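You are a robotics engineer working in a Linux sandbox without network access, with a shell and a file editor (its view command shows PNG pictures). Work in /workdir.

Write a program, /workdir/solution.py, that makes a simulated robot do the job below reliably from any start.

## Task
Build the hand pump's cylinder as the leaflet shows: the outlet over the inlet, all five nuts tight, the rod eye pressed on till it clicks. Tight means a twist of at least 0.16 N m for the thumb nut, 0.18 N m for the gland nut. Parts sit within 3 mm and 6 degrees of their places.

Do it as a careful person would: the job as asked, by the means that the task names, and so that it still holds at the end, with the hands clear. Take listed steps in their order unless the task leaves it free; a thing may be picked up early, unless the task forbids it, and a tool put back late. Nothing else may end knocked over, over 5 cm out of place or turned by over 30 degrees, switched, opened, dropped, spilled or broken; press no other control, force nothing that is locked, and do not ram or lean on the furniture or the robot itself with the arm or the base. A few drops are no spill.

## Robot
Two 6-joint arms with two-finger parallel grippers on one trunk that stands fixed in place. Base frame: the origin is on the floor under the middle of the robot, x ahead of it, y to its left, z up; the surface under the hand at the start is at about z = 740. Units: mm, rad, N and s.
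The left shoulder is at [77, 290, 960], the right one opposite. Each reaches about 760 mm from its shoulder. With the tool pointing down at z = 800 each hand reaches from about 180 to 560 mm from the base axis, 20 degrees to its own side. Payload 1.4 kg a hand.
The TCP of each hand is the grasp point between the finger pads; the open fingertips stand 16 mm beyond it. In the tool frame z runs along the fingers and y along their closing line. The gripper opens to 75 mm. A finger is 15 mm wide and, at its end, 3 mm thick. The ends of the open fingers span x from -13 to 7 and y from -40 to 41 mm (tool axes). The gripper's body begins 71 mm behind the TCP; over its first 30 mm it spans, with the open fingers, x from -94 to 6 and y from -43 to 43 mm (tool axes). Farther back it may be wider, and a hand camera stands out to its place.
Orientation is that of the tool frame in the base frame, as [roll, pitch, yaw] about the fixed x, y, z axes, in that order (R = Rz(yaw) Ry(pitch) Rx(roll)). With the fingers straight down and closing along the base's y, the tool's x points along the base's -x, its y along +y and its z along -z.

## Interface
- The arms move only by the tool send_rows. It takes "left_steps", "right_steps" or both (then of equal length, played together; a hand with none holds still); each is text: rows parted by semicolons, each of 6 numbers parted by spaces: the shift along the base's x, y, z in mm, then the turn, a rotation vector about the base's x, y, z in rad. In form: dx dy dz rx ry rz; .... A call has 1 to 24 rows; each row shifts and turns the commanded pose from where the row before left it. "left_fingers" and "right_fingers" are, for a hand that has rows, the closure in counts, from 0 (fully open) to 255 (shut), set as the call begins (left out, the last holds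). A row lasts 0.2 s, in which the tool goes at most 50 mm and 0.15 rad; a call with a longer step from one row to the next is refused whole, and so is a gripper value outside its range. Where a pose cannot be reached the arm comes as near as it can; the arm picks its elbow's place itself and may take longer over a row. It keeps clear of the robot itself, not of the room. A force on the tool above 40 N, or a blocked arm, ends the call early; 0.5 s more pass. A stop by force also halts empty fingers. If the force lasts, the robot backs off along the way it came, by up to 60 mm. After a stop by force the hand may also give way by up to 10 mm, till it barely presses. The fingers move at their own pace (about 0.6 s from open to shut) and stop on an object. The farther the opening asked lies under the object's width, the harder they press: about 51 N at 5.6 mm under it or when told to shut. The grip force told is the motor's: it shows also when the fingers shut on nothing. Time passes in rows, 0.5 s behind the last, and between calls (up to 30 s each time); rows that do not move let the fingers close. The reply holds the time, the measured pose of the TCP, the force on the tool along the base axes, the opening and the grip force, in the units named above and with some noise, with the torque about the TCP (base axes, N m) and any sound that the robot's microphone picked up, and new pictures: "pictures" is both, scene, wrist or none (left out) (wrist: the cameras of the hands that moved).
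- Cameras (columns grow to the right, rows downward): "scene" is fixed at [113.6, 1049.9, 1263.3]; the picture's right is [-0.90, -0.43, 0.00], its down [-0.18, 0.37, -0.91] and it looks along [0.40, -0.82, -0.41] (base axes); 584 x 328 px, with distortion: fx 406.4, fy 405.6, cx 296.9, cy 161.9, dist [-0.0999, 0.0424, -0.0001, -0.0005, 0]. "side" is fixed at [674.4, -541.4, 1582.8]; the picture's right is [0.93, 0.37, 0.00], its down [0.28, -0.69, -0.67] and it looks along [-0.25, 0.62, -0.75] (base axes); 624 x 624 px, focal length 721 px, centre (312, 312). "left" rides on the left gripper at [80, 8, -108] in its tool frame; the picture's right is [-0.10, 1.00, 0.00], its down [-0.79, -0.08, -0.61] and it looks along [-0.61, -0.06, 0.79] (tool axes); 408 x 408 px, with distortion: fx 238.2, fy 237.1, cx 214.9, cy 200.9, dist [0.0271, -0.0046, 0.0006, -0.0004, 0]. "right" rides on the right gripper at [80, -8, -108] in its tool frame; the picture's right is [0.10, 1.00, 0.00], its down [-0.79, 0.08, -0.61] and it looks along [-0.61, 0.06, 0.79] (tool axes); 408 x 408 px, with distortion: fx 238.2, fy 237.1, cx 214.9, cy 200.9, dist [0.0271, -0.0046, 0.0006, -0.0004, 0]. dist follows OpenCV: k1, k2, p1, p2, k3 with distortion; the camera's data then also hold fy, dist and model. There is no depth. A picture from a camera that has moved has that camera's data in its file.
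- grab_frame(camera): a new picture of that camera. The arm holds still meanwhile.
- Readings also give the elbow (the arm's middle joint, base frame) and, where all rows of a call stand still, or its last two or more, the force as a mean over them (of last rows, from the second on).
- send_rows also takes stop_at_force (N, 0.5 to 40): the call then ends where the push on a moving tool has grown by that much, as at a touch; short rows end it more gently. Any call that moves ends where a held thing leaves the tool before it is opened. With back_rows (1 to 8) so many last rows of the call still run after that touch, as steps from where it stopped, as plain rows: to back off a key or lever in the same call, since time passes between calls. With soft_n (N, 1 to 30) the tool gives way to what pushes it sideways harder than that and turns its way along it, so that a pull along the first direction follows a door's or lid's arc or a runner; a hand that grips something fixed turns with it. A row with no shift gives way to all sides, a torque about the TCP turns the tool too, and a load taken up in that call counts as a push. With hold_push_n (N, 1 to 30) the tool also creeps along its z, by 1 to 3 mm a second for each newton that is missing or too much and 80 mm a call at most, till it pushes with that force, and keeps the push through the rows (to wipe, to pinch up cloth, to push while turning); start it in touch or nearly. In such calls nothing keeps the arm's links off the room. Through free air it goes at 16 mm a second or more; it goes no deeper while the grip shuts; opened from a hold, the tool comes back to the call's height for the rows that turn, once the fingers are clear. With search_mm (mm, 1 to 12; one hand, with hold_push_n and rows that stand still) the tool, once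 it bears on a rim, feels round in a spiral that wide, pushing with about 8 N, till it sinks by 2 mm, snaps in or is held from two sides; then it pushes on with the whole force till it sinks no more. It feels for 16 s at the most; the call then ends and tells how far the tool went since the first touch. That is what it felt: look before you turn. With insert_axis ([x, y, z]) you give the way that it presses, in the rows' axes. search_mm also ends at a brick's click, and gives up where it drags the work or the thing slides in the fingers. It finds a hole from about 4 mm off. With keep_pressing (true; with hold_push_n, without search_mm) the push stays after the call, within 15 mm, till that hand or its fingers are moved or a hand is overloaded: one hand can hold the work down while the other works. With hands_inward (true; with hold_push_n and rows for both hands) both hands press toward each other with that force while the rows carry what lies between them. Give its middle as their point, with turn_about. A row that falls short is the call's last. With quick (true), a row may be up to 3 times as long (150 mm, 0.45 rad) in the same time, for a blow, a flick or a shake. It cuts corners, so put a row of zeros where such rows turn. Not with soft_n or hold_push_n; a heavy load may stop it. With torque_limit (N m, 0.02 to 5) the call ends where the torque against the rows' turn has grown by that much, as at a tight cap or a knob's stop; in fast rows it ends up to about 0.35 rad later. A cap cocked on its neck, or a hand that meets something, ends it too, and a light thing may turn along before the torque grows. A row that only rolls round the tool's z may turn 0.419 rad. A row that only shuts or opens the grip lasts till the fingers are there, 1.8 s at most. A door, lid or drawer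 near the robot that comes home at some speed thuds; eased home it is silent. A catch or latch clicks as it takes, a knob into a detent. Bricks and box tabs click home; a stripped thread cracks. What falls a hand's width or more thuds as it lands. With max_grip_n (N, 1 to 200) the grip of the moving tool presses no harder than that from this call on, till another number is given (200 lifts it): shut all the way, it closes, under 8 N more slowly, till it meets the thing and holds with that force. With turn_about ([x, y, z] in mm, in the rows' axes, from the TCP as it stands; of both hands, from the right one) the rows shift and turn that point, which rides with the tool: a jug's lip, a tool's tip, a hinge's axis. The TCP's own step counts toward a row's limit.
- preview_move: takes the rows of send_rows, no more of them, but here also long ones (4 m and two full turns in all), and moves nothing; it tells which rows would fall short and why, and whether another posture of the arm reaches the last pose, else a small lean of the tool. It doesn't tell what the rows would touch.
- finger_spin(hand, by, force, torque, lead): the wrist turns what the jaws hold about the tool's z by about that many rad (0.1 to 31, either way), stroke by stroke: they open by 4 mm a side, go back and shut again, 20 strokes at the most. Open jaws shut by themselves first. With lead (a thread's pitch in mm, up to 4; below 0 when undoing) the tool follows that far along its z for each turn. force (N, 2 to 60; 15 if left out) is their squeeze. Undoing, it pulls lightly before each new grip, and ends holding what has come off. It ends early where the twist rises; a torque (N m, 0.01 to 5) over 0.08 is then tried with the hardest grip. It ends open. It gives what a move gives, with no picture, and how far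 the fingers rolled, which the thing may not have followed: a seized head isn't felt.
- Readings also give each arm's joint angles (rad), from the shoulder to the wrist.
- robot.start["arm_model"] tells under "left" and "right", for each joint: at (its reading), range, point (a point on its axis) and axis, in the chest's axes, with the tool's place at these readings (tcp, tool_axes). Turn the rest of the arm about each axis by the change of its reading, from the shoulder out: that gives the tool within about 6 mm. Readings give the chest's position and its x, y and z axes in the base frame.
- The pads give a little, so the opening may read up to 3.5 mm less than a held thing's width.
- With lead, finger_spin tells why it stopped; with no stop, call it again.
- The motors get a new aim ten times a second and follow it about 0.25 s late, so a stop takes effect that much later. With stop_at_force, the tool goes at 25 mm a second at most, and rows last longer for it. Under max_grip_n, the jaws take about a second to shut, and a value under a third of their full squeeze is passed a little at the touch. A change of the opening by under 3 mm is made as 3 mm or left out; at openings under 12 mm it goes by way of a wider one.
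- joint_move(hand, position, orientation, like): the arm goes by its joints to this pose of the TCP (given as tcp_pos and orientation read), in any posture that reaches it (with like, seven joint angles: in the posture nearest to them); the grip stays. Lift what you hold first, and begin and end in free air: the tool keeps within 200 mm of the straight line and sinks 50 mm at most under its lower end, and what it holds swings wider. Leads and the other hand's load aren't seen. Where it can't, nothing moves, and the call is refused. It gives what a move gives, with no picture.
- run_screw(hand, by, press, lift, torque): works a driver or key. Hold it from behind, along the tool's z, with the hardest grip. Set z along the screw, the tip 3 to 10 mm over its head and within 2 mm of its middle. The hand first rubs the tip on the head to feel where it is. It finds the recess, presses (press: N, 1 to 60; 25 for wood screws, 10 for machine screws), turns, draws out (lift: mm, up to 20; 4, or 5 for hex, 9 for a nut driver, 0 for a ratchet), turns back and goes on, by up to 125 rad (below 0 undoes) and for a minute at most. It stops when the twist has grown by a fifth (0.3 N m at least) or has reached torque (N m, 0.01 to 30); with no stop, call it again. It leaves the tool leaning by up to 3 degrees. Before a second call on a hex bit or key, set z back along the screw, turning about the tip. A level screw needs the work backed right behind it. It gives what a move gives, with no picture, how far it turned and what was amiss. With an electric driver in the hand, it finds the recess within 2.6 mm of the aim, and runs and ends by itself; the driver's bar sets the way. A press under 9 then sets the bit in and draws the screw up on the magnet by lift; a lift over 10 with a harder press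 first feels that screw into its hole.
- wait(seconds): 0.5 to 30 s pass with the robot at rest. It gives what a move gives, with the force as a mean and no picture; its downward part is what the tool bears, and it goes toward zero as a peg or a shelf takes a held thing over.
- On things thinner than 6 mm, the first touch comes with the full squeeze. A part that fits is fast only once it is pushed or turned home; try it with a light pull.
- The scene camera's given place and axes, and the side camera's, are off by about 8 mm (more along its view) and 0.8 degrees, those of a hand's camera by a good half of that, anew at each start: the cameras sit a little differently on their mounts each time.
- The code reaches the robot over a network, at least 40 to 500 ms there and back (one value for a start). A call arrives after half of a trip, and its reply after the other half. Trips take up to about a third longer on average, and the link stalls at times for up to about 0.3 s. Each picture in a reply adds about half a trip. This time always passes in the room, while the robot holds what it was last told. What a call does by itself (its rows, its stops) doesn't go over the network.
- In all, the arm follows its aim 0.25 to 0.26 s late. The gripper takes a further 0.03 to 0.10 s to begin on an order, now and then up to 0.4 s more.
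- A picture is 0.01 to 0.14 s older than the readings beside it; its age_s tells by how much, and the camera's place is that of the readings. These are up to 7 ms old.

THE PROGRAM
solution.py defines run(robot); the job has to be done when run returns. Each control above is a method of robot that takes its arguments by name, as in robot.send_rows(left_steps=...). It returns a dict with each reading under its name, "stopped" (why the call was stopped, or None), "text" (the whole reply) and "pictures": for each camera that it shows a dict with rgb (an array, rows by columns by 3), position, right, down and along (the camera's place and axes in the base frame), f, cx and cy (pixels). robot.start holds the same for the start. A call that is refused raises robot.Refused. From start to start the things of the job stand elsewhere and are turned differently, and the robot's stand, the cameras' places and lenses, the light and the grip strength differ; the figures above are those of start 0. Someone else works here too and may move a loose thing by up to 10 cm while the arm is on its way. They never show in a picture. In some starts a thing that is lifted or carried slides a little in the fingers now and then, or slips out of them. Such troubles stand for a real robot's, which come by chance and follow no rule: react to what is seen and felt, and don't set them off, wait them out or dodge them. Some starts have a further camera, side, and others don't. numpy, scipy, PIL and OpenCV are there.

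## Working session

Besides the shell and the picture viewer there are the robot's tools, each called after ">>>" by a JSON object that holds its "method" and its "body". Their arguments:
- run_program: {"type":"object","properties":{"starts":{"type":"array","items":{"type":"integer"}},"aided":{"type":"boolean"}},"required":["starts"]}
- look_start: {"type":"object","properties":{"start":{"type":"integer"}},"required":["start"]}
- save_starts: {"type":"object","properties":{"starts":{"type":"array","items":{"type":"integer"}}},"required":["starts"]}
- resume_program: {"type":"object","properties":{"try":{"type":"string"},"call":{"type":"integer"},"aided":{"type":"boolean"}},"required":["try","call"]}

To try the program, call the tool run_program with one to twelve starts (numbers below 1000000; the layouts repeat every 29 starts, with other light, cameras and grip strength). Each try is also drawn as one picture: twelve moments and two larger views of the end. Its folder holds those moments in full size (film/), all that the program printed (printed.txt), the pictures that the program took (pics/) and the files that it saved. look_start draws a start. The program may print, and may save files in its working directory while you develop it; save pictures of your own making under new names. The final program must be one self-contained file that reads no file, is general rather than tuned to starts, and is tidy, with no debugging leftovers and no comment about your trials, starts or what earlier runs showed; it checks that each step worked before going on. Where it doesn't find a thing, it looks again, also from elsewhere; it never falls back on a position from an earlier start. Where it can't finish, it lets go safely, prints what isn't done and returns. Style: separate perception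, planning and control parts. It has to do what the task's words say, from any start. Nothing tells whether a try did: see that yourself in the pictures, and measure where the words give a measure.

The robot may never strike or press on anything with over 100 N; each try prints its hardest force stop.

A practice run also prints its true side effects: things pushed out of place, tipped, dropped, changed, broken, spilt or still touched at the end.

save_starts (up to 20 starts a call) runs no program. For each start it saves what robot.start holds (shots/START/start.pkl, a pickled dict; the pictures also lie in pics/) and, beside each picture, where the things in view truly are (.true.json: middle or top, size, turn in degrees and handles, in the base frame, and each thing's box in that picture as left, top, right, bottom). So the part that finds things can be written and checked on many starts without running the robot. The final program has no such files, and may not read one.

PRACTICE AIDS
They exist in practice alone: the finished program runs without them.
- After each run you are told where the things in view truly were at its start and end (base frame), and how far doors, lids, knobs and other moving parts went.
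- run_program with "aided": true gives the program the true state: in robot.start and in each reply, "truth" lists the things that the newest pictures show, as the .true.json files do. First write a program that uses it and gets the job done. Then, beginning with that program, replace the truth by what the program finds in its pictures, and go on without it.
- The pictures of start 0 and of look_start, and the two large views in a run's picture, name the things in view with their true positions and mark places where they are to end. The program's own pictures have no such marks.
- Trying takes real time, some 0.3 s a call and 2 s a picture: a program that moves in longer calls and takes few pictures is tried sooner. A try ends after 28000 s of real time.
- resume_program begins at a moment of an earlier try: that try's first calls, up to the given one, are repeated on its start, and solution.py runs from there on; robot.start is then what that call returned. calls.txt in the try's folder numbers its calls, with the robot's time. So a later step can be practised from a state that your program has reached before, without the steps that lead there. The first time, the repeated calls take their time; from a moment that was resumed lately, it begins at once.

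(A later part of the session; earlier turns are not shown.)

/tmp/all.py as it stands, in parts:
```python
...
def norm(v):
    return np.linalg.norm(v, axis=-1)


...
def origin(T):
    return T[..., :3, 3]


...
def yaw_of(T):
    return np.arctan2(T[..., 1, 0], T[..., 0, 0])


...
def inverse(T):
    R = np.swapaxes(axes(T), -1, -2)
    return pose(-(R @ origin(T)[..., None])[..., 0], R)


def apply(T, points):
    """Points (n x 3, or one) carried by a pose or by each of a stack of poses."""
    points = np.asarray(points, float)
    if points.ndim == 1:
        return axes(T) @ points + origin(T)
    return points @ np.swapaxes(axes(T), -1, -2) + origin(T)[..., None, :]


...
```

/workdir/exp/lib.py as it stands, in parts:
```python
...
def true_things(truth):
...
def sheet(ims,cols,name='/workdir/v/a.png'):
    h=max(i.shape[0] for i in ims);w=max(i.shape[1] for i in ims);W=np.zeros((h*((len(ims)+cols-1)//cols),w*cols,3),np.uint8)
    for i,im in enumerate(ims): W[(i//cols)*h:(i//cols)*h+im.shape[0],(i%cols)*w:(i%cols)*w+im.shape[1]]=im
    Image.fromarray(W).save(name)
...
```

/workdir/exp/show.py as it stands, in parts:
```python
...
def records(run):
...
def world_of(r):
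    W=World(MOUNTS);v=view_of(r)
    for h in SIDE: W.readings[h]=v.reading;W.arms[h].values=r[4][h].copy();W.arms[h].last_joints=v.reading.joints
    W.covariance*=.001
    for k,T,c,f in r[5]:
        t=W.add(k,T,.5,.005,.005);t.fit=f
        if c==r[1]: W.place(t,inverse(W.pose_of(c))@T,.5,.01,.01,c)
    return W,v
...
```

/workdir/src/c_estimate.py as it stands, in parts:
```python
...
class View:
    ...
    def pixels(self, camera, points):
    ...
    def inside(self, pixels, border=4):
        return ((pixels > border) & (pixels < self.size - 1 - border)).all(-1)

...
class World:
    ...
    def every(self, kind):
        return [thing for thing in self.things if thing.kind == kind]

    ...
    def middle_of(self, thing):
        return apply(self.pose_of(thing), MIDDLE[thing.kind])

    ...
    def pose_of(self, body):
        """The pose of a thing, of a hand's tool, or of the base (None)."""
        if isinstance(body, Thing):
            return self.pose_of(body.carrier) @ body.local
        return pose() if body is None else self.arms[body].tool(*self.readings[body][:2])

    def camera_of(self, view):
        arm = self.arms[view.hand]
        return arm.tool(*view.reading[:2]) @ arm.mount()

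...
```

>>> {"method": "run_program", "body": {"starts": [0,1,2,4,6,7], "aided": true}}

```text
start 0: the program ran to its end; ended at 1858 s after 647 calls; force stops 0; side effects: none; picture: runs/033_start0/film.png
truly, at the start (base frame, mm): valve ball middle [638.0, 112.0, 749.0], turned -70.0 degrees; barrel seal middle [531.0, -42.0, 762.0], turned 0.0 degrees; clear barrel middle [494.0, 402.0, 797.0], turned -146.0 degrees; pump piston middle [616.0, 47.0, 821.0], turned -174.0 degrees; valve disc middle [532.0, -127.0, 762.0], turned 0.0 degrees; cylinder head middle [338.0, 382.0, 757.0], turned 146.0 degrees; gland seal middle [471.0, -27.0, 762.0], turned 0.0 degrees; rubber buffer middle [706.0, -151.0, 745.0], turned 75.0 degrees; thumb nut middle [353.0, -60.0, 747.0], turned -4.0 degrees; thumb nut middle [345.0, -239.0, 747.0], turned -176.0 degrees; thumb nut middle [482.0, -219.0, 759.0], turned 160.0 degrees; thumb nut middle [357.0, 100.0, 747.0], turned -175.0 degrees; gland nut middle [415.0, -265.0, 748.0], turned 58.0 degrees; rod eye middle [401.0, -175.0, 761.0], turned 140.0 degrees; cylinder foot middle [494.0, 121.0, 824.0], turned -90.0 degrees; parts board middle [472.0, -112.0, 752.0], turned -90.0 degrees
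truly, at the end (base frame, mm): 
[99] the barrel seal is not where it was.
[161] the barrel seal is not where it was.
[249] the piston does not go down.
[439] the thumb nut does not go down.
[441] the left arm was stopped on its way: stopped in row 12 (left hand): the held thing left the tool; the commanded pose is now the measured one.
[441] the thumb nut slipped out of the fingers.
[470] the thumb nut does not go down.
[498] the thumb nut does not go down.
[534] the thumb nut does not go down.
[563] the thumb nut does not go down.
[609] the thumb nut does not go down.
[641] the thumb nut does not go down.
[641] Stopped a step failed too often
survey@62 missing [], ball@98 z19, barrel seal@193 z27 tilt12, barrel@223 z27, piston@289 z44, disc@315 z60, head@368 z137, thumb nut@388 z162, r@423 z155 t=1857.5 pics=384 real=3316 cpu=259 mem=369

start 1: the program ran to its end; ended at 1154 s after 406 calls; force stops 0; side effects: none; picture: runs/033_start1/film.png
truly, at the start (base frame, mm): valve ball middle [265.0, -294.0, 749.0], turned 142.0 degrees; barrel seal middle [460.0, -147.0, 762.0], turned -34.0 degrees; clear barrel middle [649.0, 147.0, 797.0], turned -151.0 degrees; pump piston middle [715.0, 352.0, 821.0], turned 44.0 degrees; valve disc middle [414.0, -219.0, 762.0], turned -34.0 degrees; cylinder head middle [484.0, 187.0, 757.0], turned 26.0 degrees; gland seal middle [419.0, -101.0, 762.0], turned -34.0 degrees; rubber buffer middle [310.0, 1.0, 745.0], turned -111.0 degrees; thumb nut middle [321.0, -322.0, 747.0], turned -63.0 degrees; thumb nut middle [426.0, -360.0, 747.0], turned -167.0 degrees; thumb nut middle [526.0, -268.0, 747.0], turned -68.0 degrees; thumb nut middle [259.0, -118.0, 747.0], turned 68.0 degrees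; gland nut middle [463.0, -289.0, 748.0], turned 33.0 degrees; rod eye middle [237.0, -180.0, 749.0], turned -42.0 degrees; parts board middle [373.0, -173.0, 752.0], turned -124.0 degrees; cylinder foot middle [520.0, 9.0, 824.0], turned -124.0 degrees
truly, at the end (base frame, mm): valve ball middle [327.0, 66.0, 772.0], turned -148.0 degrees; barrel seal middle [327.0, 66.0, 765.0], turned -28.0 degrees; clear barrel middle [327.0, 66.0, 825.0], turned 165.0 degrees; pump piston middle [328.0, 66.0, 865.0], turned 8.0 degrees; valve disc middle [416.0, -220.0, 762.0], turned -35.0 degrees; cylinder head middle [484.0, 187.0, 757.0], turned 26.0 degrees; gland seal middle [422.0, -102.0, 762.0], turned -35.0 degrees; rubber buffer middle [348.0, -110.0, 757.0], turned -134.0 degrees; thumb nut middle [321.0, -322.0, 747.0], turned -63.0 degrees; thumb nut middle [426.0, -360.0, 747.0], turned -167.0 degrees; thumb nut middle [526.0, -268.0, 747.0], turned -68.0 degrees; thumb nut middle [259.0, -118.0, 747.0], turned 68.0 degrees; gland nut middle [463.0, -289.0, 748.0], turned 33.0 degrees; rod eye middle [237.0, -180.0, 749.0], turned -42.0 degrees; parts board middle [375.0, -173.0, 752.0], turned -125.0 degrees; cylinder foot middle [318.0, 57.0, 824.0], turned -138.0 degrees
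[250] the disc cannot be reached as it seemed.
[268] the disc cannot be reached as it seemed.
[287] the disc cannot be reached as it seemed.
[306] the disc cannot be reached as it seemed.
[326] the disc cannot be reached as it seemed.
[346] the disc cannot be reached as it seemed.
[365] the disc cannot be reached as it seemed.
[385] the disc cannot be reached as it seemed.
[405] the disc cannot be reached as it seemed.
[405] Stopped a step failed too often
survey@53 missing [], ball@91 z16, barrel seal@136 z29 tilt13, barrel@179 z27, piston@240 z44 t=1154.0 pics=189 real=1369 cpu=157 mem=368

start 2: the program ran to its end; ended at 3684 s after 1536 calls; force stops 11, the hardest at 50 N; side effects: none; picture: runs/033_start2/film.png
truly, at the start (base frame, mm): valve ball middle [389.0, 28.0, 749.0], turned -73.0 degrees; barrel seal middle [576.0, 97.0, 762.0], turned 14.0 degrees; clear barrel middle [526.0, 435.0, 797.0], turned 45.0 degrees; pump piston middle [312.0, 577.0, 821.0], turned 157.0 degrees; valve disc middle [599.0, 15.0, 762.0], turned 14.0 degrees; cylinder head middle [384.0, 369.0, 757.0], turned 112.0 degrees; gland seal middle [515.0, 98.0, 762.0], turned 14.0 degrees; rubber buffer middle [372.0, 254.0, 745.0], turned 19.0 degrees; thumb nut middle [658.0, -38.0, 751.0], turned -120.0 degrees; thumb nut middle [407.0, 280.0, 747.0], turned -78.0 degrees; thumb nut middle [360.0, 169.0, 747.0], turned -33.0 degrees; thumb nut middle [436.0, 47.0, 759.0], turned -131.0 degrees; gland nut middle [433.0, 121.0, 755.0], turned -155.0 degrees; rod eye middle [625.0, -103.0, 749.0], turned -74.0 degrees; cylinder foot middle [501.0, 246.0, 824.0], turned -76.0 degrees; parts board middle [537.0, 16.0, 752.0], turned -76.0 degrees
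truly, at the end (base frame, mm): valve ball middle [383.0, 318.0, 772.0], turned -75.0 degrees; barrel seal middle [384.0, 319.0, 765.0], turned 4.0 degrees; clear barrel middle [383.0, 319.0, 825.0], turned 13.0 degrees; pump piston middle [384.0, 318.0, 872.0], turned 126.0 degrees; valve disc middle [382.0, 320.0, 809.0], turned 67.0 degrees; cylinder head middle [378.0, 307.0, 897.0], turned -121.0 degrees; gland seal middle [519.0, 98.0, 762.0], turned 13.0 degrees; rubber buffer middle [376.0, 253.0, 745.0], turned 19.0 degrees; thumb nut middle [659.0, -38.0, 750.0], turned -121.0 degrees; thumb nut middle [381.0, 16.0, 747.0], turned -1.0 degrees; thumb nut middle [395.0, 272.0, 901.0], turned 2.0 degrees; thumb nut middle [440.0, 49.0, 759.0], turned -132.0 degrees; gland nut middle [434.0, 122.0, 755.0], turned -154.0 degrees; rod eye middle [625.0, -103.0, 749.0], turned -74.0 degrees; cylinder foot middle [377.0, 308.0, 824.0], turned -121.0 degrees
[69] the thumb nut cannot be reached as it seemed.
[85] the thumb nut cannot be reached as it seemed.
[382] the barrel does not go down.
[387] the barrel is to be looked for where it was put.
[394] the foot is not where it was.
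[527] the head does not go down.
[576] the head does not go down.
[641] the head does not go on.
[715] the head does not go down.
[783] the head does not go on.
[833] the head does not go on.
[926] the thumb nut is not between the fingers.
[1012] the thumb nut does not go on.
[1085] the thumb nut does not go on.
[1151] the thumb nut does not go on.
[1225] the thumb nut does not go on.
[1280] the thumb nut does not go on.
[1319] the thumb nut does not go down.
[1389] the thumb nut does not go on.
[1456] the thumb nut does not go on.
[1530] the thumb nut does not go on.
[1530] Stopped a step failed too often
survey@58 missing [], ball@146 z20, barrel seal@182 z20 tilt32, barrel@433 z28, piston@455 z44, disc@486 z60, head@874 z137, thumb nut@893 z162, r@939 z154 t=3684.2 pics=830 real=8570 cpu=415 mem=367

start 4: the program ran to its end; ended at 1149 s after 517 calls; force stops 0; side effects: none; picture: runs/033_start4/film.png
truly, at the start (base frame, mm): valve ball middle [384.0, -120.0, 749.0], turned -14.0 degrees; barrel seal middle [536.0, 57.0, 762.0], turned 10.0 degrees; clear barrel middle [319.0, 309.0, 797.0], turned -166.0 degrees; pump piston middle [492.0, 474.0, 821.0], turned 106.0 degrees; valve disc middle [553.0, -26.0, 762.0], turned 10.0 degrees; cylinder head middle [344.0, 465.0, 757.0], turned -45.0 degrees; gland seal middle [474.0, 61.0, 762.0], turned 10.0 degrees; rubber buffer middle [553.0, 218.0, 745.0], turned 103.0 degrees; thumb nut middle [601.0, -164.0, 747.0], turned 8.0 degrees; thumb nut middle [534.0, -185.0, 747.0], turned -146.0 degrees; thumb nut middle [344.0, 30.0, 747.0], turned 71.0 degrees; thumb nut middle [393.0, 97.0, 747.0], turned -90.0 degrees; gland nut middle [624.0, 70.0, 748.0], turned 138.0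 degrees; rod eye middle [483.0, 21.0, 761.0], turned -39.0 degrees; cylinder foot middle [470.0, 210.0, 824.0], turned -80.0 degrees; parts board middle [492.0, -22.0, 752.0], turned -80.0 degrees
truly, at the end (base frame, mm): valve ball middle [384.0, 242.0, 772.0], turned 27.0 degrees; barrel seal middle [385.0, 243.0, 765.0], turned -56.0 degrees; clear barrel middle [384.0, 243.0, 825.0], turned 145.0 degrees; pump piston middle [384.0, 243.0, 865.0], turned 77.0 degrees; valve disc middle [383.0, 243.0, 802.0], turned 22.0 degrees; cylinder head middle [412.0, 492.0, 757.0], turned 1.0 degrees; gland seal middle [474.0, 61.0, 762.0], turned 10.0 degrees; rubber buffer middle [553.0, 218.0, 745.0], turned 103.0 degrees; thumb nut middle [601.0, -164.0, 747.0], turned 8.0 degrees; thumb nut middle [534.0, -185.0, 747.0], turned -146.0 degrees; thumb nut middle [354.0, -28.0, 747.0], turned 78.0 degrees; thumb nut middle [393.0, 97.0, 747.0], turned -90.0 degrees; gland nut middle [624.0, 70.0, 748.0], turned 138.0 degrees; rod eye middle [482.0, 21.0, 761.0], turned -129.0 degrees; cylinder foot middle [393.0, 234.0, 824.0], turned -44.0 degrees
[211] the head does not go down.
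[249] the head does not go down.
[289] the head does not go down.
[337] the head does not go down.
[374] the head does not go down.
[415] the head does not go down.
[446] the head does not go down.
[477] the head does not go down.
[511] the head does not go down.
[511] Stopped a step failed too often
survey@56 missing [], ball@86 z19, barrel seal@97 z28 tilt9, barrel@128 z27, piston@150 z44, disc@173 z60 t=1149.1 pics=283 real=2207 cpu=183 mem=377

start 6: the program ran to its end; ended at 767 s after 183 calls; force stops 0; side effects: none; picture: runs/033_start6/film.png
truly, at the start (base frame, mm): valve ball middle [373.0, 29.0, 749.0], turned -102.0 degrees; barrel seal middle [504.0, -62.0, 762.0], turned 2.0 degrees; clear barrel middle [629.0, 257.0, 797.0], turned -173.0 degrees; pump piston middle [488.0, 346.0, 821.0], turned 130.0 degrees; valve disc middle [509.0, -147.0, 762.0], turned 2.0 degrees; cylinder head middle [337.0, 305.0, 757.0], turned 124.0 degrees; gland seal middle [444.0, -49.0, 762.0], turned 2.0 degrees; rubber buffer middle [425.0, 97.0, 745.0], turned -88.0 degrees; thumb nut middle [562.0, 225.0, 747.0], turned -157.0 degrees; thumb nut middle [632.0, 68.0, 747.0], turned -33.0 degrees; thumb nut middle [418.0, 146.0, 747.0], turned -157.0 degrees; thumb nut middle [338.0, 117.0, 747.0], turned 176.0 degrees; gland nut middle [409.0, 192.0, 748.0], turned 75.0 degrees; rod eye middle [645.0, -82.0, 749.0], turned 178.0 degrees; cylinder foot middle [510.0, 119.0, 824.0], turned -83.0 degrees; parts board middle [449.0, -134.0, 752.0], turned -88.0 degrees
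truly, at the end (base frame, mm): valve ball middle [398.0, 189.0, 772.0], turned -92.0 degrees; barrel seal middle [398.0, 190.0, 775.0], turned 65.0 degrees; clear barrel middle [589.0, 313.0, 766.0], turned -126.0 degrees; pump piston middle [488.0, 346.0, 821.0], turned 130.0 degrees; valve disc middle [509.0, -147.0, 762.0], turned 2.0 degrees; cylinder head middle [337.0, 305.0, 757.0], turned 124.0 degrees; gland seal middle [444.0, -49.0, 762.0], turned 2.0 degrees; rubber buffer middle [398.0, 600.0, 745.0], turned -17.0 degrees; thumb nut middle [562.0, 225.0, 747.0], turned -157.0 degrees; thumb nut middle [632.0, 68.0, 747.0], turned -33.0 degrees; thumb nut middle [352.0, 563.0, 747.0], turned -18.0 degrees; thumb nut middle [338.0, 117.0, 747.0], turned 176.0 degrees; gland nut middle [435.0, 531.0, 748.0], turned 67.0 degrees; rod eye middle [645.0, -82.0, 749.0], turned 178.0 degrees; cylinder foot middle [400.0, 177.0, 824.0], turned -80.0 degrees; parts board middle [449.0, -134.0, 752.0], turned -88.0 degrees
[119] no clear path for the left arm.
[182] the barrel cannot be reached.
[182] the barrel cannot be reached.
[182] the barrel cannot be reached.
[182] the barrel cannot be reached.
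[182] the barrel cannot be reached.
[182] the barrel cannot be reached.
[182] the barrel cannot be reached.
[182] the barrel cannot be reached.
[182] the barrel cannot be reached.
[182] Stopped a step failed too often
survey@87 missing ['eye'], ball@152 z22, barrel seal@182 z33 t=767.2 pics=107 real=1110 cpu=338 mem=367

start 7: the program ran to its end; ended at 1601 s after 577 calls; force stops 0; side effects: none; picture: runs/033_start7/film.png
truly, at the start (base frame, mm): valve ball middle [360.0, -228.0, 749.0], turned 23.0 degrees; barrel seal middle [553.0, -122.0, 762.0], turned 4.0 degrees; clear barrel middle [575.0, 338.0, 797.0], turned 5.0 degrees; pump piston middle [577.0, 243.0, 821.0], turned -27.0 degrees; valve disc middle [561.0, -207.0, 762.0], turned 4.0 degrees; cylinder head middle [345.0, 225.0, 757.0], turned -111.0 degrees; gland seal middle [492.0, -112.0, 762.0], turned 4.0 degrees; rubber buffer middle [420.0, -163.0, 757.0], turned 24.0 degrees; thumb nut middle [419.0, 1.0, 747.0], turned -37.0 degrees; thumb nut middle [676.0, -147.0, 747.0], turned 52.0 degrees; thumb nut middle [380.0, -100.0, 747.0], turned -177.0 degrees; thumb nut middle [631.0, -334.0, 747.0], turned 11.0 degrees; gland nut middle [517.0, -61.0, 748.0], turned -9.0 degrees; rod eye middle [370.0, -149.0, 749.0], turned 0.0 degrees; parts board middle [500.0, -197.0, 752.0], turned -86.0 degrees; cylinder foot middle [502.0, 37.0, 824.0], turned -86.0 degrees
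truly, at the end (base frame, mm): valve ball middle [357.0, 160.0, 772.0], turned 38.0 degrees; barrel seal middle [357.0, 159.0, 765.0], turned 75.0 degrees; clear barrel middle [357.0, 160.0, 825.0], turned -1.0 degrees; pump piston middle [357.0, 159.0, 866.0], turned -46.0 degrees; valve disc middle [356.0, 161.0, 803.0], turned 66.0 degrees; cylinder head middle [357.0, 147.0, 896.0], turned -91.0 degrees; gland seal middle [492.0, -112.0, 762.0], turned 4.0 degrees; rubber buffer middle [421.0, -163.0, 757.0], turned 24.0 degrees; thumb nut middle [390.0, 125.0, 902.0], turned -126.0 degrees; thumb nut middle [676.0, -147.0, 747.0], turned 52.0 degrees; thumb nut middle [394.0, 443.0, 752.0], turned 173.0 degrees; thumb nut middle [631.0, -334.0, 747.0], turned 11.0 degrees; gland nut middle [517.0, -61.0, 748.0], turned -9.0 degrees; rod eye middle [370.0, -149.0, 749.0], turned 0.0 degrees; cylinder foot middle [356.0, 147.0, 824.0], turned -91.0 degrees; parts board middle [500.0, -196.0, 752.0], turned -86.0 degrees
[191] the disc cannot be placed as it is held.
[249] the head does not go down.
[251] the left arm was stopped on its way: stopped in row 11 (left hand): the held thing left the tool; the commanded pose is now the measured one.
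[251] the head slipped out of the fingers.
[280] the head does not go down.
[381] the thumb nut does not go down.
[416] the thumb nut does not go down.
[440] the thumb nut does not go down.
[462] the thumb nut does not go down.
[484] the thumb nut does not go down.
[520] the thumb nut does not go down.
[555] the thumb nut does not go down.
[574] the thumb nut does not go down.
[576] the left arm was stopped on its way: stopped in row 12 (left hand): the held thing left the tool; the commanded pose is now the measured one.
[576] Stopped a step failed too often
[576] the thumb nut slipped out of the fingers.
survey@53 missing [], ball@89 z19, barrel seal@128 z28 tilt13, barrel@155 z27, piston@185 z44, disc@220 z60, head@321 z137, thumb nut@335 z162, r@367 z155 t=1601.2 pics=321 real=2987 cpu=199 mem=370
```

```bash
cd /workdir; awk 'NR<12 || NR%15==0' /tmp/mon.txt | tr '\n' ';'; echo; awk '$1>=423 && $1<=472' runs/033_start0/log.txt | grep -v spot | cut -c1-150; echo; awk '$1>=367 && $1<=383' runs/033_start7/log.txt | cut -c1-150
```

```text
22:40 1 48;22:41 25 1232;22:42 25 2096;22:43 25 2214;22:44 25 2194;22:45 25 2132;22:46 25 2135;22:47 25 2136;22:48 25 2137;22:49 25 2138;22:50 25 2138;22:54 25 2142;23:09 17 1450;23:24 13 1094;23:39 5 393;23:54 5 394;00:09 5 394;00:24 5 390;00:39 5 394;00:54 5 394;
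 423 ===== 8 fit ('thumb nut', 2) 1313.8
 423 move thumb nut left [ 2.54 10.    0.67] from [349.19 -58.91 739.85] 0 to None
 424   hover thumb nut ((0.77), (0.7), 57)
 426     miss [ 0.39 -0.15 -0.16]
 427   width 21.9
 428   held ((0.9), (0.3), 52) [ 0.31  0.01  0.12  0.    0.   -0.  ] 21.9
 432     miss [ 0.51 -0.3  -0.92]
 433      line [-33.71 -33.81 166.86] [ 0.2 -0.5] [1.8, 0.1, 0.6] 
 434      press [-33.61 -33.9  166.18] [ 0.3 -0.3] [-0.6, 0.7, 1.3] 
 435      drive [-33.33 -34.05 165.38] [0.1 0. ] [-2.5, 2.1, 2.6] 
 436      press [-33.52 -33.8  165.61] [0.1 0. ] [-0.4, -0.5, 3.0] 
 436        force 0.0
 437      press [-33.32 -33.99 165.72] [ 0.1 -0.1] [-0.1, -0.2, 3.1] 
 437        force 3.0
 438      press [-33.54 -33.72 165.67] [ 0.2 -0.2] [-0.8, -0.7, 3.6] 
 438        force 3.0
 439 !! the thumb nut does not go down.
 440 [440] stopped in row 12 (left hand): the held thing left the tool; the commanded pose is now the measured one
 441 !! the left arm was stopped on its way: stopped in row 12 (left hand): the held thing left the tool; the commanded pose is now the measured one.
 441 !! the thumb nut slipped out of the fingers.
 446 move thumb nut left [ 3.63 30.    0.56] from [ 340.82 -237.87  740.2 ] 0 to None
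 448   hover thumb nut ((0.9), (0.9), 64)
 450     miss [-1.63  1.45 -0.49]
 453     miss [ 0.65 -0.2   1.66]
 454   width 21.9
 455   held ((0.87), (0.2), 63) [ 0.1  -0.02  0.04 -0.    0.    0.  ] 21.6
 459     miss [-0.36  0.62 -2.17]
 462     miss [-0.12  0.83 -1.79]
 463      line [-34.6  -33.84 169.7 ] [ 0.  -0.6] [1.7, -0.6, 0.2] 
 464      press [-34.43 -34.1  166.7 ] [ 0.3 -0.1] [-0.1, 0.0, 2.0] 
 465      drive [-34.54 -34.25 166.46] [ 0.1 -0.4] [1.1, 0.8, 1.2] 
 466      drive [-34.38 -33.89 165.77] [0.6 0.6] [-3.6, 1.9, 3.6] 
 467      press [-34.51 -34.08 166.37] [0.7 0.4] [0.2, 0.1, 2.0] 
 467        force 0.0
 468      press [-34.21 -33.98 166.31] [0.7 0.3] [-0.1, 0.3, 2.7] 
 468        force 3.0
 469      press [-34.73 -33.93 166.34] [0.7 0.2] [-1.3, 0.5, 1.8] 
 469        force 3.0
 470 !! the thumb nut does not go down.

 367 ===== 8 fit ('thumb nut', 2) 1091.8
 367 move thumb nut left [ 2.91 10.    1.03] from [376.5  -98.65 739.94] 0 to None
 368   hover thumb nut ((0.81), (0.1), 56)
 370     miss [-0.4   0.35 -0.51]
 371   width 21.8
 372   held ((0.9), (0.8), 48) [-0.54 -0.02 -0.28  0.    0.   -0.  ] 21.8
 373    moved foot [ 3.07 -2.41  1.58 -0.01 -0.01 -0.  ] 0.65 25.16 0.72
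 376     miss [ 0.47 -0.12 -0.25]
 377      line [-33.33 -33.41 165.55] [-0.4 -0.1] [2.2, -1.2, 0.7] 
 378      press [-33.43 -33.39 166.01] [-0.5 -0.1] [0.9, -0.7, 1.5] 
 378        force 0.0
 379      press [-32.93 -33.45 165.91] [-0.5 -0.1] [-1.2, 0.0, 2.2] 
 379        force 3.0
 380      press [-33.22 -33.38 165.95] [-0.6 -0.1] [-0.8, -0.2, 1.8] 
 380        force 3.0
 381 !! the thumb nut does not go down.
```

```bash
cd /workdir/exp; export OMP_NUM_THREADS=1; cat > tr.py <<'E'
"""tr.py run from to kind : estimate against truth, in the foot's frame"""
from show import *
run,a,b,kind=sys.argv[1],int(sys.argv[2]),int(sys.argv[3]),sys.argv[4].replace('_',' ');F=None
for r in records(run):
    T=true_things(r[6]);F=next((P for k,P,t in T if k=='foot'),F)
    if not a<=r[0]<=b: continue
    W,v=world_of(r);tool=origin(W.pose_of(v.hand));f=W.the('foot').local
    if not W.every(kind): continue
    th=min(W.every(kind),key=lambda t:norm(W.middle_of(t)-tool));e=inverse(f)@W.pose_of(th)
    c=[(inverse(F)@P,t) for k,P,t in T if k==kind]
    s=''
    if c: P,t=min(c,key=lambda x:norm(origin(x[0])-origin(e)));s=f"true {origin(P).round(1)} tilt {t['tilt']} yaw {np.degrees(yaw_of(P)):.0f}"
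    print(r[0],'est',origin(e).round(1),np.degrees(e[:2,2]).round(1),f'yaw {np.degrees(yaw_of(e)):.1f}',th.fit and round(th.fit[0],2),s,f'w{v.reading.width}')
E
python3 tr.py 033_start0 378 390 thumb_nut; python3 tr.py 033_start0 430 442 thumb_nut;python3 tr.py 033_start0 462 472 thumb_nut; python3 tr.py 033_start7 376 384 thumb_nut
```

```text
380 est [ 33.8  34.5 169.2] [ 0.  -0.1] yaw 100.0 0.86 true [ 34.7  35.4 167. ] tilt 1 yaw -74 w21.3
381 est [ 33.7  34.1 167. ] [ 0.  -0.1] yaw 100.0 0.85 true [ 33.5  34.6 165. ] tilt 1 yaw -74 w21.3
382 est [ 33.8  33.6 165. ] [ 0.1 -0. ] yaw 99.9 0.88 true [ 33.5  34.6 163. ] tilt 1 yaw -74 w21.3
383 est [ 33.5  34.2 164.6] [0.  0.1] yaw 100.0 0.88 true [ 34.5  34.4 163. ] tilt 1 yaw -74 w21.3
384 est [ 34.   33.5 164.4] [0.  0.2] yaw 100.1 0.9 true [ 34.5  34.4 162. ] tilt 0 yaw -74 w21.3
385 est [ 34.   33.5 164.2] [-0.   0.2] yaw 100.1 0.9 true [ 34.5  34.4 162. ] tilt 0 yaw -74 w21.3
388 est [ 34.   34.  163.8] [ 0.1 -0.1] yaw 100.0 0.87 true [ 34.5  34.4 162. ] tilt 0 yaw -74 w29.4
389 est [ 34.   34.  163.8] [ 0.1 -0.1] yaw 100.0 0.83 true [ 34.5  34.4 162. ] tilt 0 yaw -74 w29.4
432 est [-33.6 -33.6 168.6] [0.3 0.6] yaw 40.4 0.83 true [-33.6 -32.8 167. ] tilt 1 yaw 37 w21.9
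433 est [-33.7 -33.8 166.9] [ 0.2 -0.5] yaw 40.2 0.81 true [-33.6 -32.8 165. ] tilt 0 yaw 37 w21.9
434 est [-33.6 -33.9 166.2] [ 0.3 -0.3] yaw 40.2 0.8 true [-33.8 -33.8 164. ] tilt 0 yaw 37 w21.9
435 est [-33.3 -34.  165.4] [0.1 0. ] yaw 40.1 0.79 true [-33.8 -33.8 164. ] tilt 0 yaw 37 w21.9
436 est [-33.5 -33.8 165.6] [0.1 0. ] yaw 40.3 0.79 true [-33.8 -33.8 164. ] tilt 0 yaw 37 w21.9
437 est [-33.3 -34.  165.7] [ 0.1 -0.1] yaw 40.1 0.81 true [-33.8 -33.8 164. ] tilt 0 yaw 37 w21.9
438 est [-33.5 -33.7 165.7] [ 0.2 -0.2] yaw 40.2 0.81 true [-33.8 -33.8 164. ] tilt 0 yaw 37 w21.9
440 est [-230.9   99.8   32.9] [ 0.4 -0.1] yaw 99.2 0.03 true [-32.6 -33.  185. ] tilt 1 yaw 37 w0.0
441 est [-229.8  100.6   33.3] [ 0.4 -0.2] yaw 99.0 0.03 true [-32.6 -33.  185. ] tilt 1 yaw 37 w0.0
442 est [ 34.   33.7 156.3] [ 0.5 -0.3] yaw 100.0 None true [ 34.5  34.4 155. ] tilt 0 yaw 119 w75.1
462 est [-34.8 -34.  167.7] [0.4 0.5] yaw 120.3 0.9 true [-32.6 -33.  185. ] tilt 1 yaw 37 w21.6
463 est [-34.6 -33.8 169.7] [ 0.  -0.6] yaw 120.3 0.85 true [-32.6 -33.  185. ] tilt 1 yaw 37 w21.6
464 est [-34.4 -34.1 166.7] [ 0.3 -0.1] yaw 120.3 0.89 true [-32.6 -33.  185. ] tilt 1 yaw 37 w21.6
465 est [-34.5 -34.3 166.5] [ 0.1 -0.4] yaw 120.0 0.86 true [-32.6 -33.  185. ] tilt 1 yaw 37 w21.6
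466 est [-34.4 -33.9 165.8] [0.6 0.6] yaw 120.1 0.82 true [-32.6 -33.  185. ] tilt 1 yaw 37 w21.6
467 est [-34.5 -34.1 166.4] [0.7 0.4] yaw 120.2 0.87 true [-32.6 -33.  185. ] tilt 1 yaw 37 w21.6
468 est [-34.2 -34.  166.3] [0.7 0.3] yaw 120.1 0.86 true [-32.6 -33.  185. ] tilt 1 yaw 37 w21.6
469 est [-34.7 -33.9 166.3] [0.7 0.2] yaw 120.2 0.87 true [-32.6 -33.  185. ] tilt 1 yaw 37 w21.6
471 est [-295.1   56.7   28.8] [-0.2  1.2] yaw 169.2 0.9 true [-32.6 -33.  185. ] tilt 1 yaw 37 w21.6
376 est [-33.9 -33.5 169.2] [-0.1  0.1] yaw 50.3 0.82 true [-34.9 -32.8 168. ] tilt 1 yaw -125 w21.8
377 est [-33.3 -33.4 165.6] [-0.4 -0.1] yaw 50.1 0.77 true [-33.9 -32.8 164. ] tilt 2 yaw -125 w21.8
378 est [-33.4 -33.4 166. ] [-0.5 -0.1] yaw 50.2 0.79 true [-33.9 -32.8 164. ] tilt 2 yaw -125 w21.8
379 est [-32.9 -33.5 165.9] [-0.5 -0.1] yaw 50.0 0.78 true [-33.9 -32.8 164. ] tilt 2 yaw -125 w21.8
380 est [-33.2 -33.4 166. ] [-0.6 -0.1] yaw 50.2 0.81 true [-33.9 -32.8 164. ] tilt 2 yaw -125 w21.8
382 est [-345.9   19.6   34.9] [0.6 0.7] yaw 121.7 0.9 true [-344.    24.8   34. ] tilt 1 yaw -53 w21.8
```

```bash
cd /workdir/exp; export OMP_NUM_THREADS=1; awk '$1>=173 && $1<=211' ../runs/033_start4/log.txt | grep -v "force [0-9]" | cut -c1-150; python3 tr.py 033_start4 178 212 head | awk 'NR%2==1'; python3 tr.py 033_start7 226 250 head | awk 'NR%2==1'
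```

```text
 173   released ((0.41), (1.1), 24) [-0.51 -0.46 60.55]
 173 ===== 5 fit ('head',) 498.9
 173 move head left [ 2.32 10.    0.18] from [339.37 474.44 736.53] 0 to None
 174   hover head ((0.74), (9.9), 303)
 176     miss [-1.21 -0.22  2.71]
 179     miss [-0.63 -0.77  2.94]
 182     miss [-0.77  0.1   2.5 ]
 183   width 19.8
 184   held ((0.72), (6.3), 319) [-0.28 -0.08 -1.32  0.    0.    0.01] 19.8
 188     miss [-0.5   0.57 -3.63]
 191     miss [ 1.03 -1.28  1.1 ]
 194     miss [-0.31  0.24 -0.88]
 195      line [ -0.92  -1.33 201.46] [0.3 0.3] [2.8, 0.4, -0.4] 
 198     miss [-0.9  -0.13 -1.01]
 201     miss [-0.6   0.43  0.6 ]
 202      line [ -0.5   -0.2  160.37] [0.6 0.2] [-0.7, 0.9, -0.2] 
 203      press [ -0.2   -0.71 152.99] [0.4 0.1] [1.1, 0.2, -1.6] 
 204      press [ -0.37  -0.34 149.36] [0.1 0.1] [1.9, -0.3, 6.2] 
 205      press [ -0.14  -0.56 149.16] [0.1 0.3] [-0.1, 0.9, 7.6] 
 206      press [ -0.27  -0.62 149.08] [0.1 0.3] [0.2, 0.5, 8.8] 
 207      press [ -0.19  -0.75 149.08] [0.1 0.3] [0.9, 1.3, 14.7] 
 208      press [ -0.08  -0.6  149.13] [0.1 0.3] [1.0, 0.1, 16.9] 
 209      press [ -0.1   -0.56 149.2 ] [0.1 0.3] [0.6, 0.3, 20.0] 
 210      press [ -0.31  -0.22 149.11] [0.  0.4] [0.3, -0.5, 19.5] 
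 211 !! the head does not go down.
184 est [-196.2  127.9   27.8] [0.7 0.6] yaw -0.9 0.72 true [-195.8  128.1   26. ] tilt 1 yaw -1 w19.8
188 est [ -1.6  -0.9 204.4] [0.4 0.1] yaw 0.3 0.74 true [ -2.9  -1.4 204. ] tilt 0 yaw -0 w19.8
194 est [ -1.2  -1.  207.1] [0.4 0.2] yaw 0.2 0.74 true [ -2.1  -0.7 206. ] tilt 0 yaw -0 w19.8
198 est [ -0.5  -0.7 163.5] [0.4 0. ] yaw 0.1 0.74 true [ -0.7  -0.7 162. ] tilt 1 yaw -0 w19.8
202 est [ -0.5  -0.2 160.4] [0.6 0.2] yaw 0.0 0.73 true [ -1.4   0.  159. ] tilt 0 yaw -0 w19.8
204 est [ -0.4  -0.3 149.4] [0.1 0.1] yaw -0.1 0.77 true [ -0.7  -0.7 149. ] tilt 0 yaw -0 w19.8
206 est [ -0.3  -0.6 149.1] [0.1 0.3] yaw -0.2 0.75 true [ -0.7  -0.7 149. ] tilt 0 yaw -0 w19.8
208 est [ -0.1  -0.6 149.1] [0.1 0.3] yaw -0.3 0.75 true [ -0.7  -0.7 149. ] tilt 0 yaw -0 w19.8
210 est [ -0.3  -0.2 149.1] [0.  0.4] yaw -0.2 0.74 true [ -0.7  -0.7 149. ] tilt 0 yaw -0 w19.8
228 est [-162.9  -12.9   29. ] [0.1 0.9] yaw 1.0 0.9 true [-162.8  -13.1   29. ] tilt 1 yaw 1 w20.0
232 est [  0.8  -0.8 205.3] [0.4 0.2] yaw -0.1 0.88 true [  0.  -1. 205.] tilt 0 yaw -0 w20.0
236 est [ -0.1   0.7 202.5] [0.3 0.2] yaw -0.1 0.89 true [ -1.  -0. 202.] tilt 0 yaw -0 w20.0
240 est [ -0.4  -0.3 157.8] [ 0.3 -0.2] yaw 0.0 0.87 true [ -1.  -1. 157.] tilt 0 yaw -0 w20.0
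242 est [ -0.4  -0.3 149.5] [0.3 0. ] yaw -0.1 0.86 true [ -1.  -1. 149.] tilt 0 yaw -0 w20.0
244 est [ -0.2  -0.2 149. ] [-0.   0.2] yaw 0.0 0.87 true [ -1.  -1. 149.] tilt 0 yaw -0 w20.0
246 est [ -0.6  -0.1 148.8] [-0.   0.2] yaw 0.2 0.87 true [ -1.  -1. 149.] tilt 0 yaw -0 w20.0
248 est [ -0.4   0.  148.7] [-0.1  0.1] yaw 0.2 0.88 true [ -1.  -1. 149.] tilt 0 yaw -0 w19.8
```

```bash
cd /workdir/exp; export OMP_NUM_THREADS=1; for r in 0 2 4 7; do echo run $r; awk '/=====/{on=($0~/head/)} on' ../runs/033_start$r/log.txt | awk '/move head/{print $1,$5,$6,$7,$8} /!!/{print}' | cut -c1-60 | tr '\n' ';'; done; echo; awk '$1>=300 && $1<=321' ../runs/033_start7/log.txt | grep "press\|line" | cut -c1-150;  awk '$1>=345 && $1<=368' ../runs/033_start0/log.txt | grep "press\|line" | cut -c1-150; python3 show.py 033_start4 208:r 208; cp ../v/a.png /tmp/a1.png; python3 show.py 033_start7 246:r 246; python3 -c "
from lib import *
sheet([np.array(Image.open(f)) for f in ('/tmp/a1.png','../v/a.png')],2)"
```

```text
run 0
315 [ 2.77 -10. 0.31];run 2
486 [ 2.87 10. 0.38]; 527 !! the head does not go down.;532 [ 2.41 20. 0.09]; 576 !! the head does not go down.;581 [ 2.45 20. 0.09]; 641 !! the head does not go on.;646 [ 2.39 20. 0.09]; 715 !! the head does not go down.;720 [ 2.41 10. 0.06]; 783 !! the head does not go on.;788 [ 2.28 10. 0.08]; 833 !! the head does not go on.;838 [ 2.28 10. 0.07];run 4
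173 [ 2.32 10. 0.18]; 211 !! the head does not go down.;216 [ 2.16 10. 0.04]; 249 !! the head does not go down.;254 [ 2.14 10. 0.04]; 289 !! the head does not go down.;294 [ 2.14 10. 0.04]; 337 !! the head does not go down.;342 [ 2.11 10. 0.04]; 374 !! the head does not go down.;379 [ 2.1 10. 0.04]; 415 !! the head does not go down.;420 [ 2.1 10. 0.04]; 446 !! the head does not go down.;451 [ 2.09 10. 0.04]; 477 !! the head does not go down.;482 [ 2.1 10. 0.05]; 511 !! the head does not go down.; 511 !! Stopped a step failed too often;run 7
220 [ 2.17 10. 0.13]; 249 !! the head does not go down.; 251 !! the left arm was stopped on its way: stopped in row ; 251 !! the head slipped out of the fingers.;257 [ 2.21 10. 0.18]; 280 !! the head does not go down.;285 [ 2.26 10. 0.2;
 304      line [ -2.09  -3.02 203.23] [0.2 0. ] [3.0, -1.4, -1.1] 
 308      line [  0.62   0.37 158.85] [0.1 0.2] [2.5, -1.2, -2.2] 
 309      press [  0.74   0.43 152.72] [0.2 0.1] [0.7, 0.2, -0.8] 
 310      press [ -0.07  -0.2  143.75] [ 0.3 -0.1] [0.6, 0.8, -1.4] 
 311      press [ -0.49  -0.58 143.01] [ 0.3 -0.1] [1.5, -1.6, 7.2] 
 312      press [ -0.69  -0.79 142.84] [0.3 0.1] [0.9, -0.5, 7.5] 
 313      press [ -0.39  -0.8  142.46] [0.4 0.4] [1.7, -1.6, 9.9] 
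 314      press [ -0.02  -0.32 142.25] [0.4 0.6] [1.7, -0.7, 14.7] 
 315      press [ -0.16  -0.74 141.94] [0.8 2.5] [0.5, -0.2, 17.7] 
 316      press [ -0.45  -0.63 137.92] [-0.1  0.2] [0.5, 0.2, 17.2] 
 317      press [ -0.17  -0.49 137.85] [-0.1  0. ] [-0.5, 0.3, 18.7] 
 318      press [ -0.23  -0.39 137.74] [-0.1 -0.1] [-0.3, 0.6, 20.1] 
 349      line [ -1.27  -0.82 199.63] [0.4 0.5] [0.0, 0.1, -1.3] 
 359      line [  0.23   0.25 160.43] [0.2 0. ] [0.0, -0.1, -1.4] 
 360      press [  0.13  -0.45 154.55] [ 0.3 -0.1] [1.0, -0.6, -1.2] 
 361      press [ -0.11   0.19 148.23] [ 0.5 -0.5] [0.4, 0.7, -1.0] 
 362      press [  0.44  -0.39 139.  ] [ 0.2 -0. ] [-0.2, 0.5, 2.9] 
 363      press [  0.28  -0.38 138.75] [ 0.1 -0.1] [1.2, -0.5, 4.6] 
 364      press [  0.28  -0.47 138.07] [ 0.2 -0.2] [0.6, 0.6, 6.6] 
 365      press [ -0.86   0.   137.54] [ 0.1 -0.1] [0.1, -0.2, 12.8] 
```

View /workdir/v/a.png

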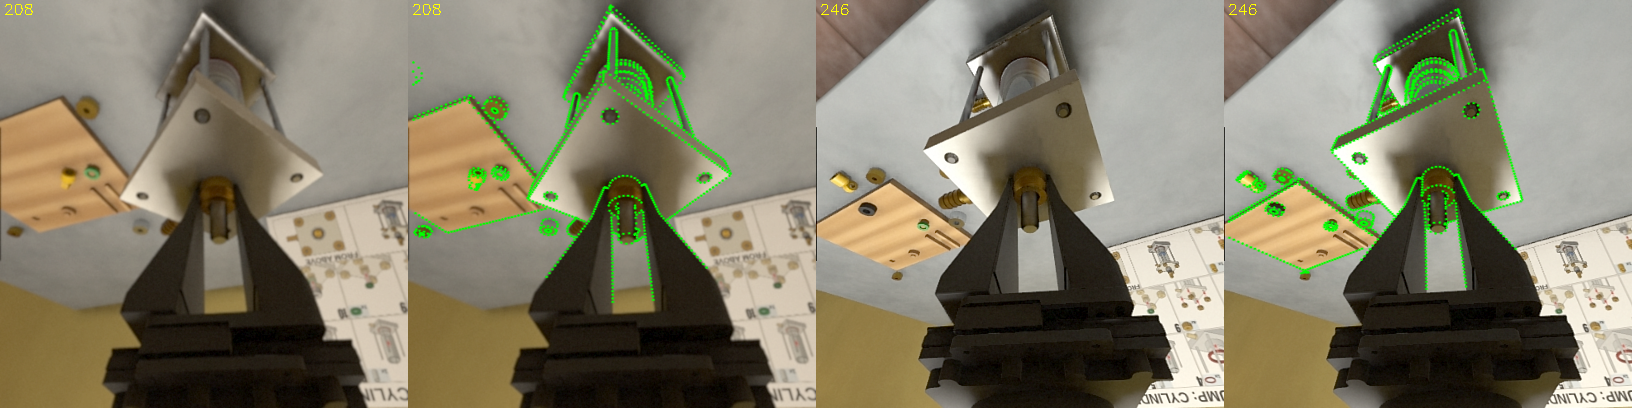

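```bash
cd /workdir/exp; export OMP_NUM_THREADS=1; for r in 2 4 7; do for n in $(grep "head does not go" ../runs/033_start$r/log.txt | awk '{print $1}'); do python3 tr.py 033_start$r $((n-2)) $((n-2)) head; done; done; awk '$1>=590 && $1<=641' ../runs/033_start2/log.txt | cut -c1-120 | tail -32; python3 show.py 033_start4 208:head:120r 444:head:120r 509:head:120r; python3 - <<'E'
from show import *
ims=[]
for run,n in (('033_start4',208),('033_start4',444),('033_start7',246),('033_start7',310)):
    r=min(records(run),key=lambda r:abs(r[0]-n));W,v=world_of(r)
    for p in ROD_PLACES:
        u=v.pixels(W.camera_of(v),apply(W.pose_of(W.the('head')),p+18.8*EZ)).astype(int)
        if v.inside(u,14) and u[1]<215: ims.append(cv2.resize(v.rgb[u[1]-13:u[1]+13,u[0]-13:u[0]+13],None,fx=5,fy=5,interpolation=cv2.INTER_CUBIC))
sheet(ims,12)
E
```

```text
525 est [  0.2  -0.3 147.9] [0.  0.2] yaw 0.1 0.82 true [  0.5  -0.9 149. ] tilt 0 yaw -0 w19.8
574 est [  1.    0.8 148.3] [0.1 0.1] yaw 0.0 0.86 true [  0.5  -0.9 149. ] tilt 0 yaw -0 w20.0
639 est [-22.3  41.1 199.7] [  6.5 -11.2] yaw 0.8 0.86 true [-22.   36.8 182. ] tilt 14 yaw 1 w20.0
713 est [  0.6   1.7 148.7] [ 0.1 -0.1] yaw 0.3 0.85 true [  0.5  -0.9 149. ] tilt 0 yaw -0 w20.0
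781 est [-27.5  49.9 198.4] [  7.6 -12.8] yaw 1.3 0.83 true [-26.2  44.5 176. ] tilt 16 yaw 2 w20.0
831 est [-27.8  53.1 198.4] [  7.8 -13.5] yaw 1.2 0.85 true [-24.5  47.7 175. ] tilt 17 yaw 2 w19.8
209 est [ -0.1  -0.6 149.2] [0.1 0.3] yaw -0.3 0.75 true [ -0.7  -0.7 149. ] tilt 0 yaw -0 w19.8
247 est [ -0.3  -0.7 143.1] [0.4 0.6] yaw -0.4 0.66 true [ -0.7  -0.7 142. ] tilt 0 yaw -0 w20.2
287 est [ -0.6  -0.3 143.2] [0.2 0.5] yaw -0.4 0.66 true [ -0.7  -0.7 142. ] tilt 0 yaw -0 w20.2
335 est [ -0.   -0.7 139.5] [0.2 0.4] yaw -0.3 0.66 true [ -0.7  -0.7 137. ] tilt 0 yaw -0 w20.2
372 est [ -0.8  -0.1 149.8] [ 0.8 -1.4] yaw -0.2 0.71 true [ -1.4   0.  146. ] tilt 2 yaw -0 w20.2
413 est [  0.1  -1.1 139.9] [0.2 0.2] yaw -0.5 0.65 true [ -0.7  -0.7 137. ] tilt 0 yaw -0 w20.2
444 est [ -0.3  -0.2 149.8] [ 0.8 -1.2] yaw -0.3 0.71 true [ -0.7  -0.7 146. ] tilt 2 yaw -0 w20.2
475 est [ -0.4   0.  149.9] [ 0.8 -1.4] yaw -0.4 0.72 true [ -1.4   0.  145. ] tilt 2 yaw -0 w20.2
509 est [ -0.7   0.2 150. ] [ 0.9 -1.5] yaw -0.3 0.71 true [ -1.4   0.  145. ] tilt 3 yaw -0 w20.2
247 est [ -0.   -0.  148.9] [-0.   0.1] yaw 0.1 0.86 true [ -1.  -1. 149.] tilt 0 yaw -0 w19.8
278 est [ -0.5  -0.4 142.1] [0.4 0.2] yaw -0.0 0.87 true [ -1.  -0. 141.] tilt 1 yaw -0 w19.8
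 590     miss [-0.81 -1.3   2.12]
 591   width 20.0
 592   held ((0.83), (11.3), 333) [-2.14 -0.04 -1.08  0.    0.    0.01] 20.0
 596     miss [-0.14  0.74 -0.65]
 599     miss [-1.59 -0.17  0.04]
 602     miss [ 1.1  -1.64 -0.76]
 605     miss [ 1.59 -0.33  1.25]
 608     miss [ 0.8  -0.52 -0.16]
 609      line [  5.41  -6.08 203.12] [-0.1  0.2] [3.0, -0.6, -1.5] 
 612     miss [46.16 -0.54 35.58]
 615     miss [46.66  0.05 35.54]
 618     miss [47.6   1.24 35.02]
 621     miss [47.8  -0.31 34.87]
 624     miss [45.17 -2.13 35.49]
 627     miss [47.53 -0.35 35.08]
 630     miss [45.88 -0.2  35.64]
 633     miss [49.89  0.31 34.26]
 636     miss [47.96  0.44 34.83]
 639     miss [46.92  0.11 35.03]
 641 !! the head does not go on.
```

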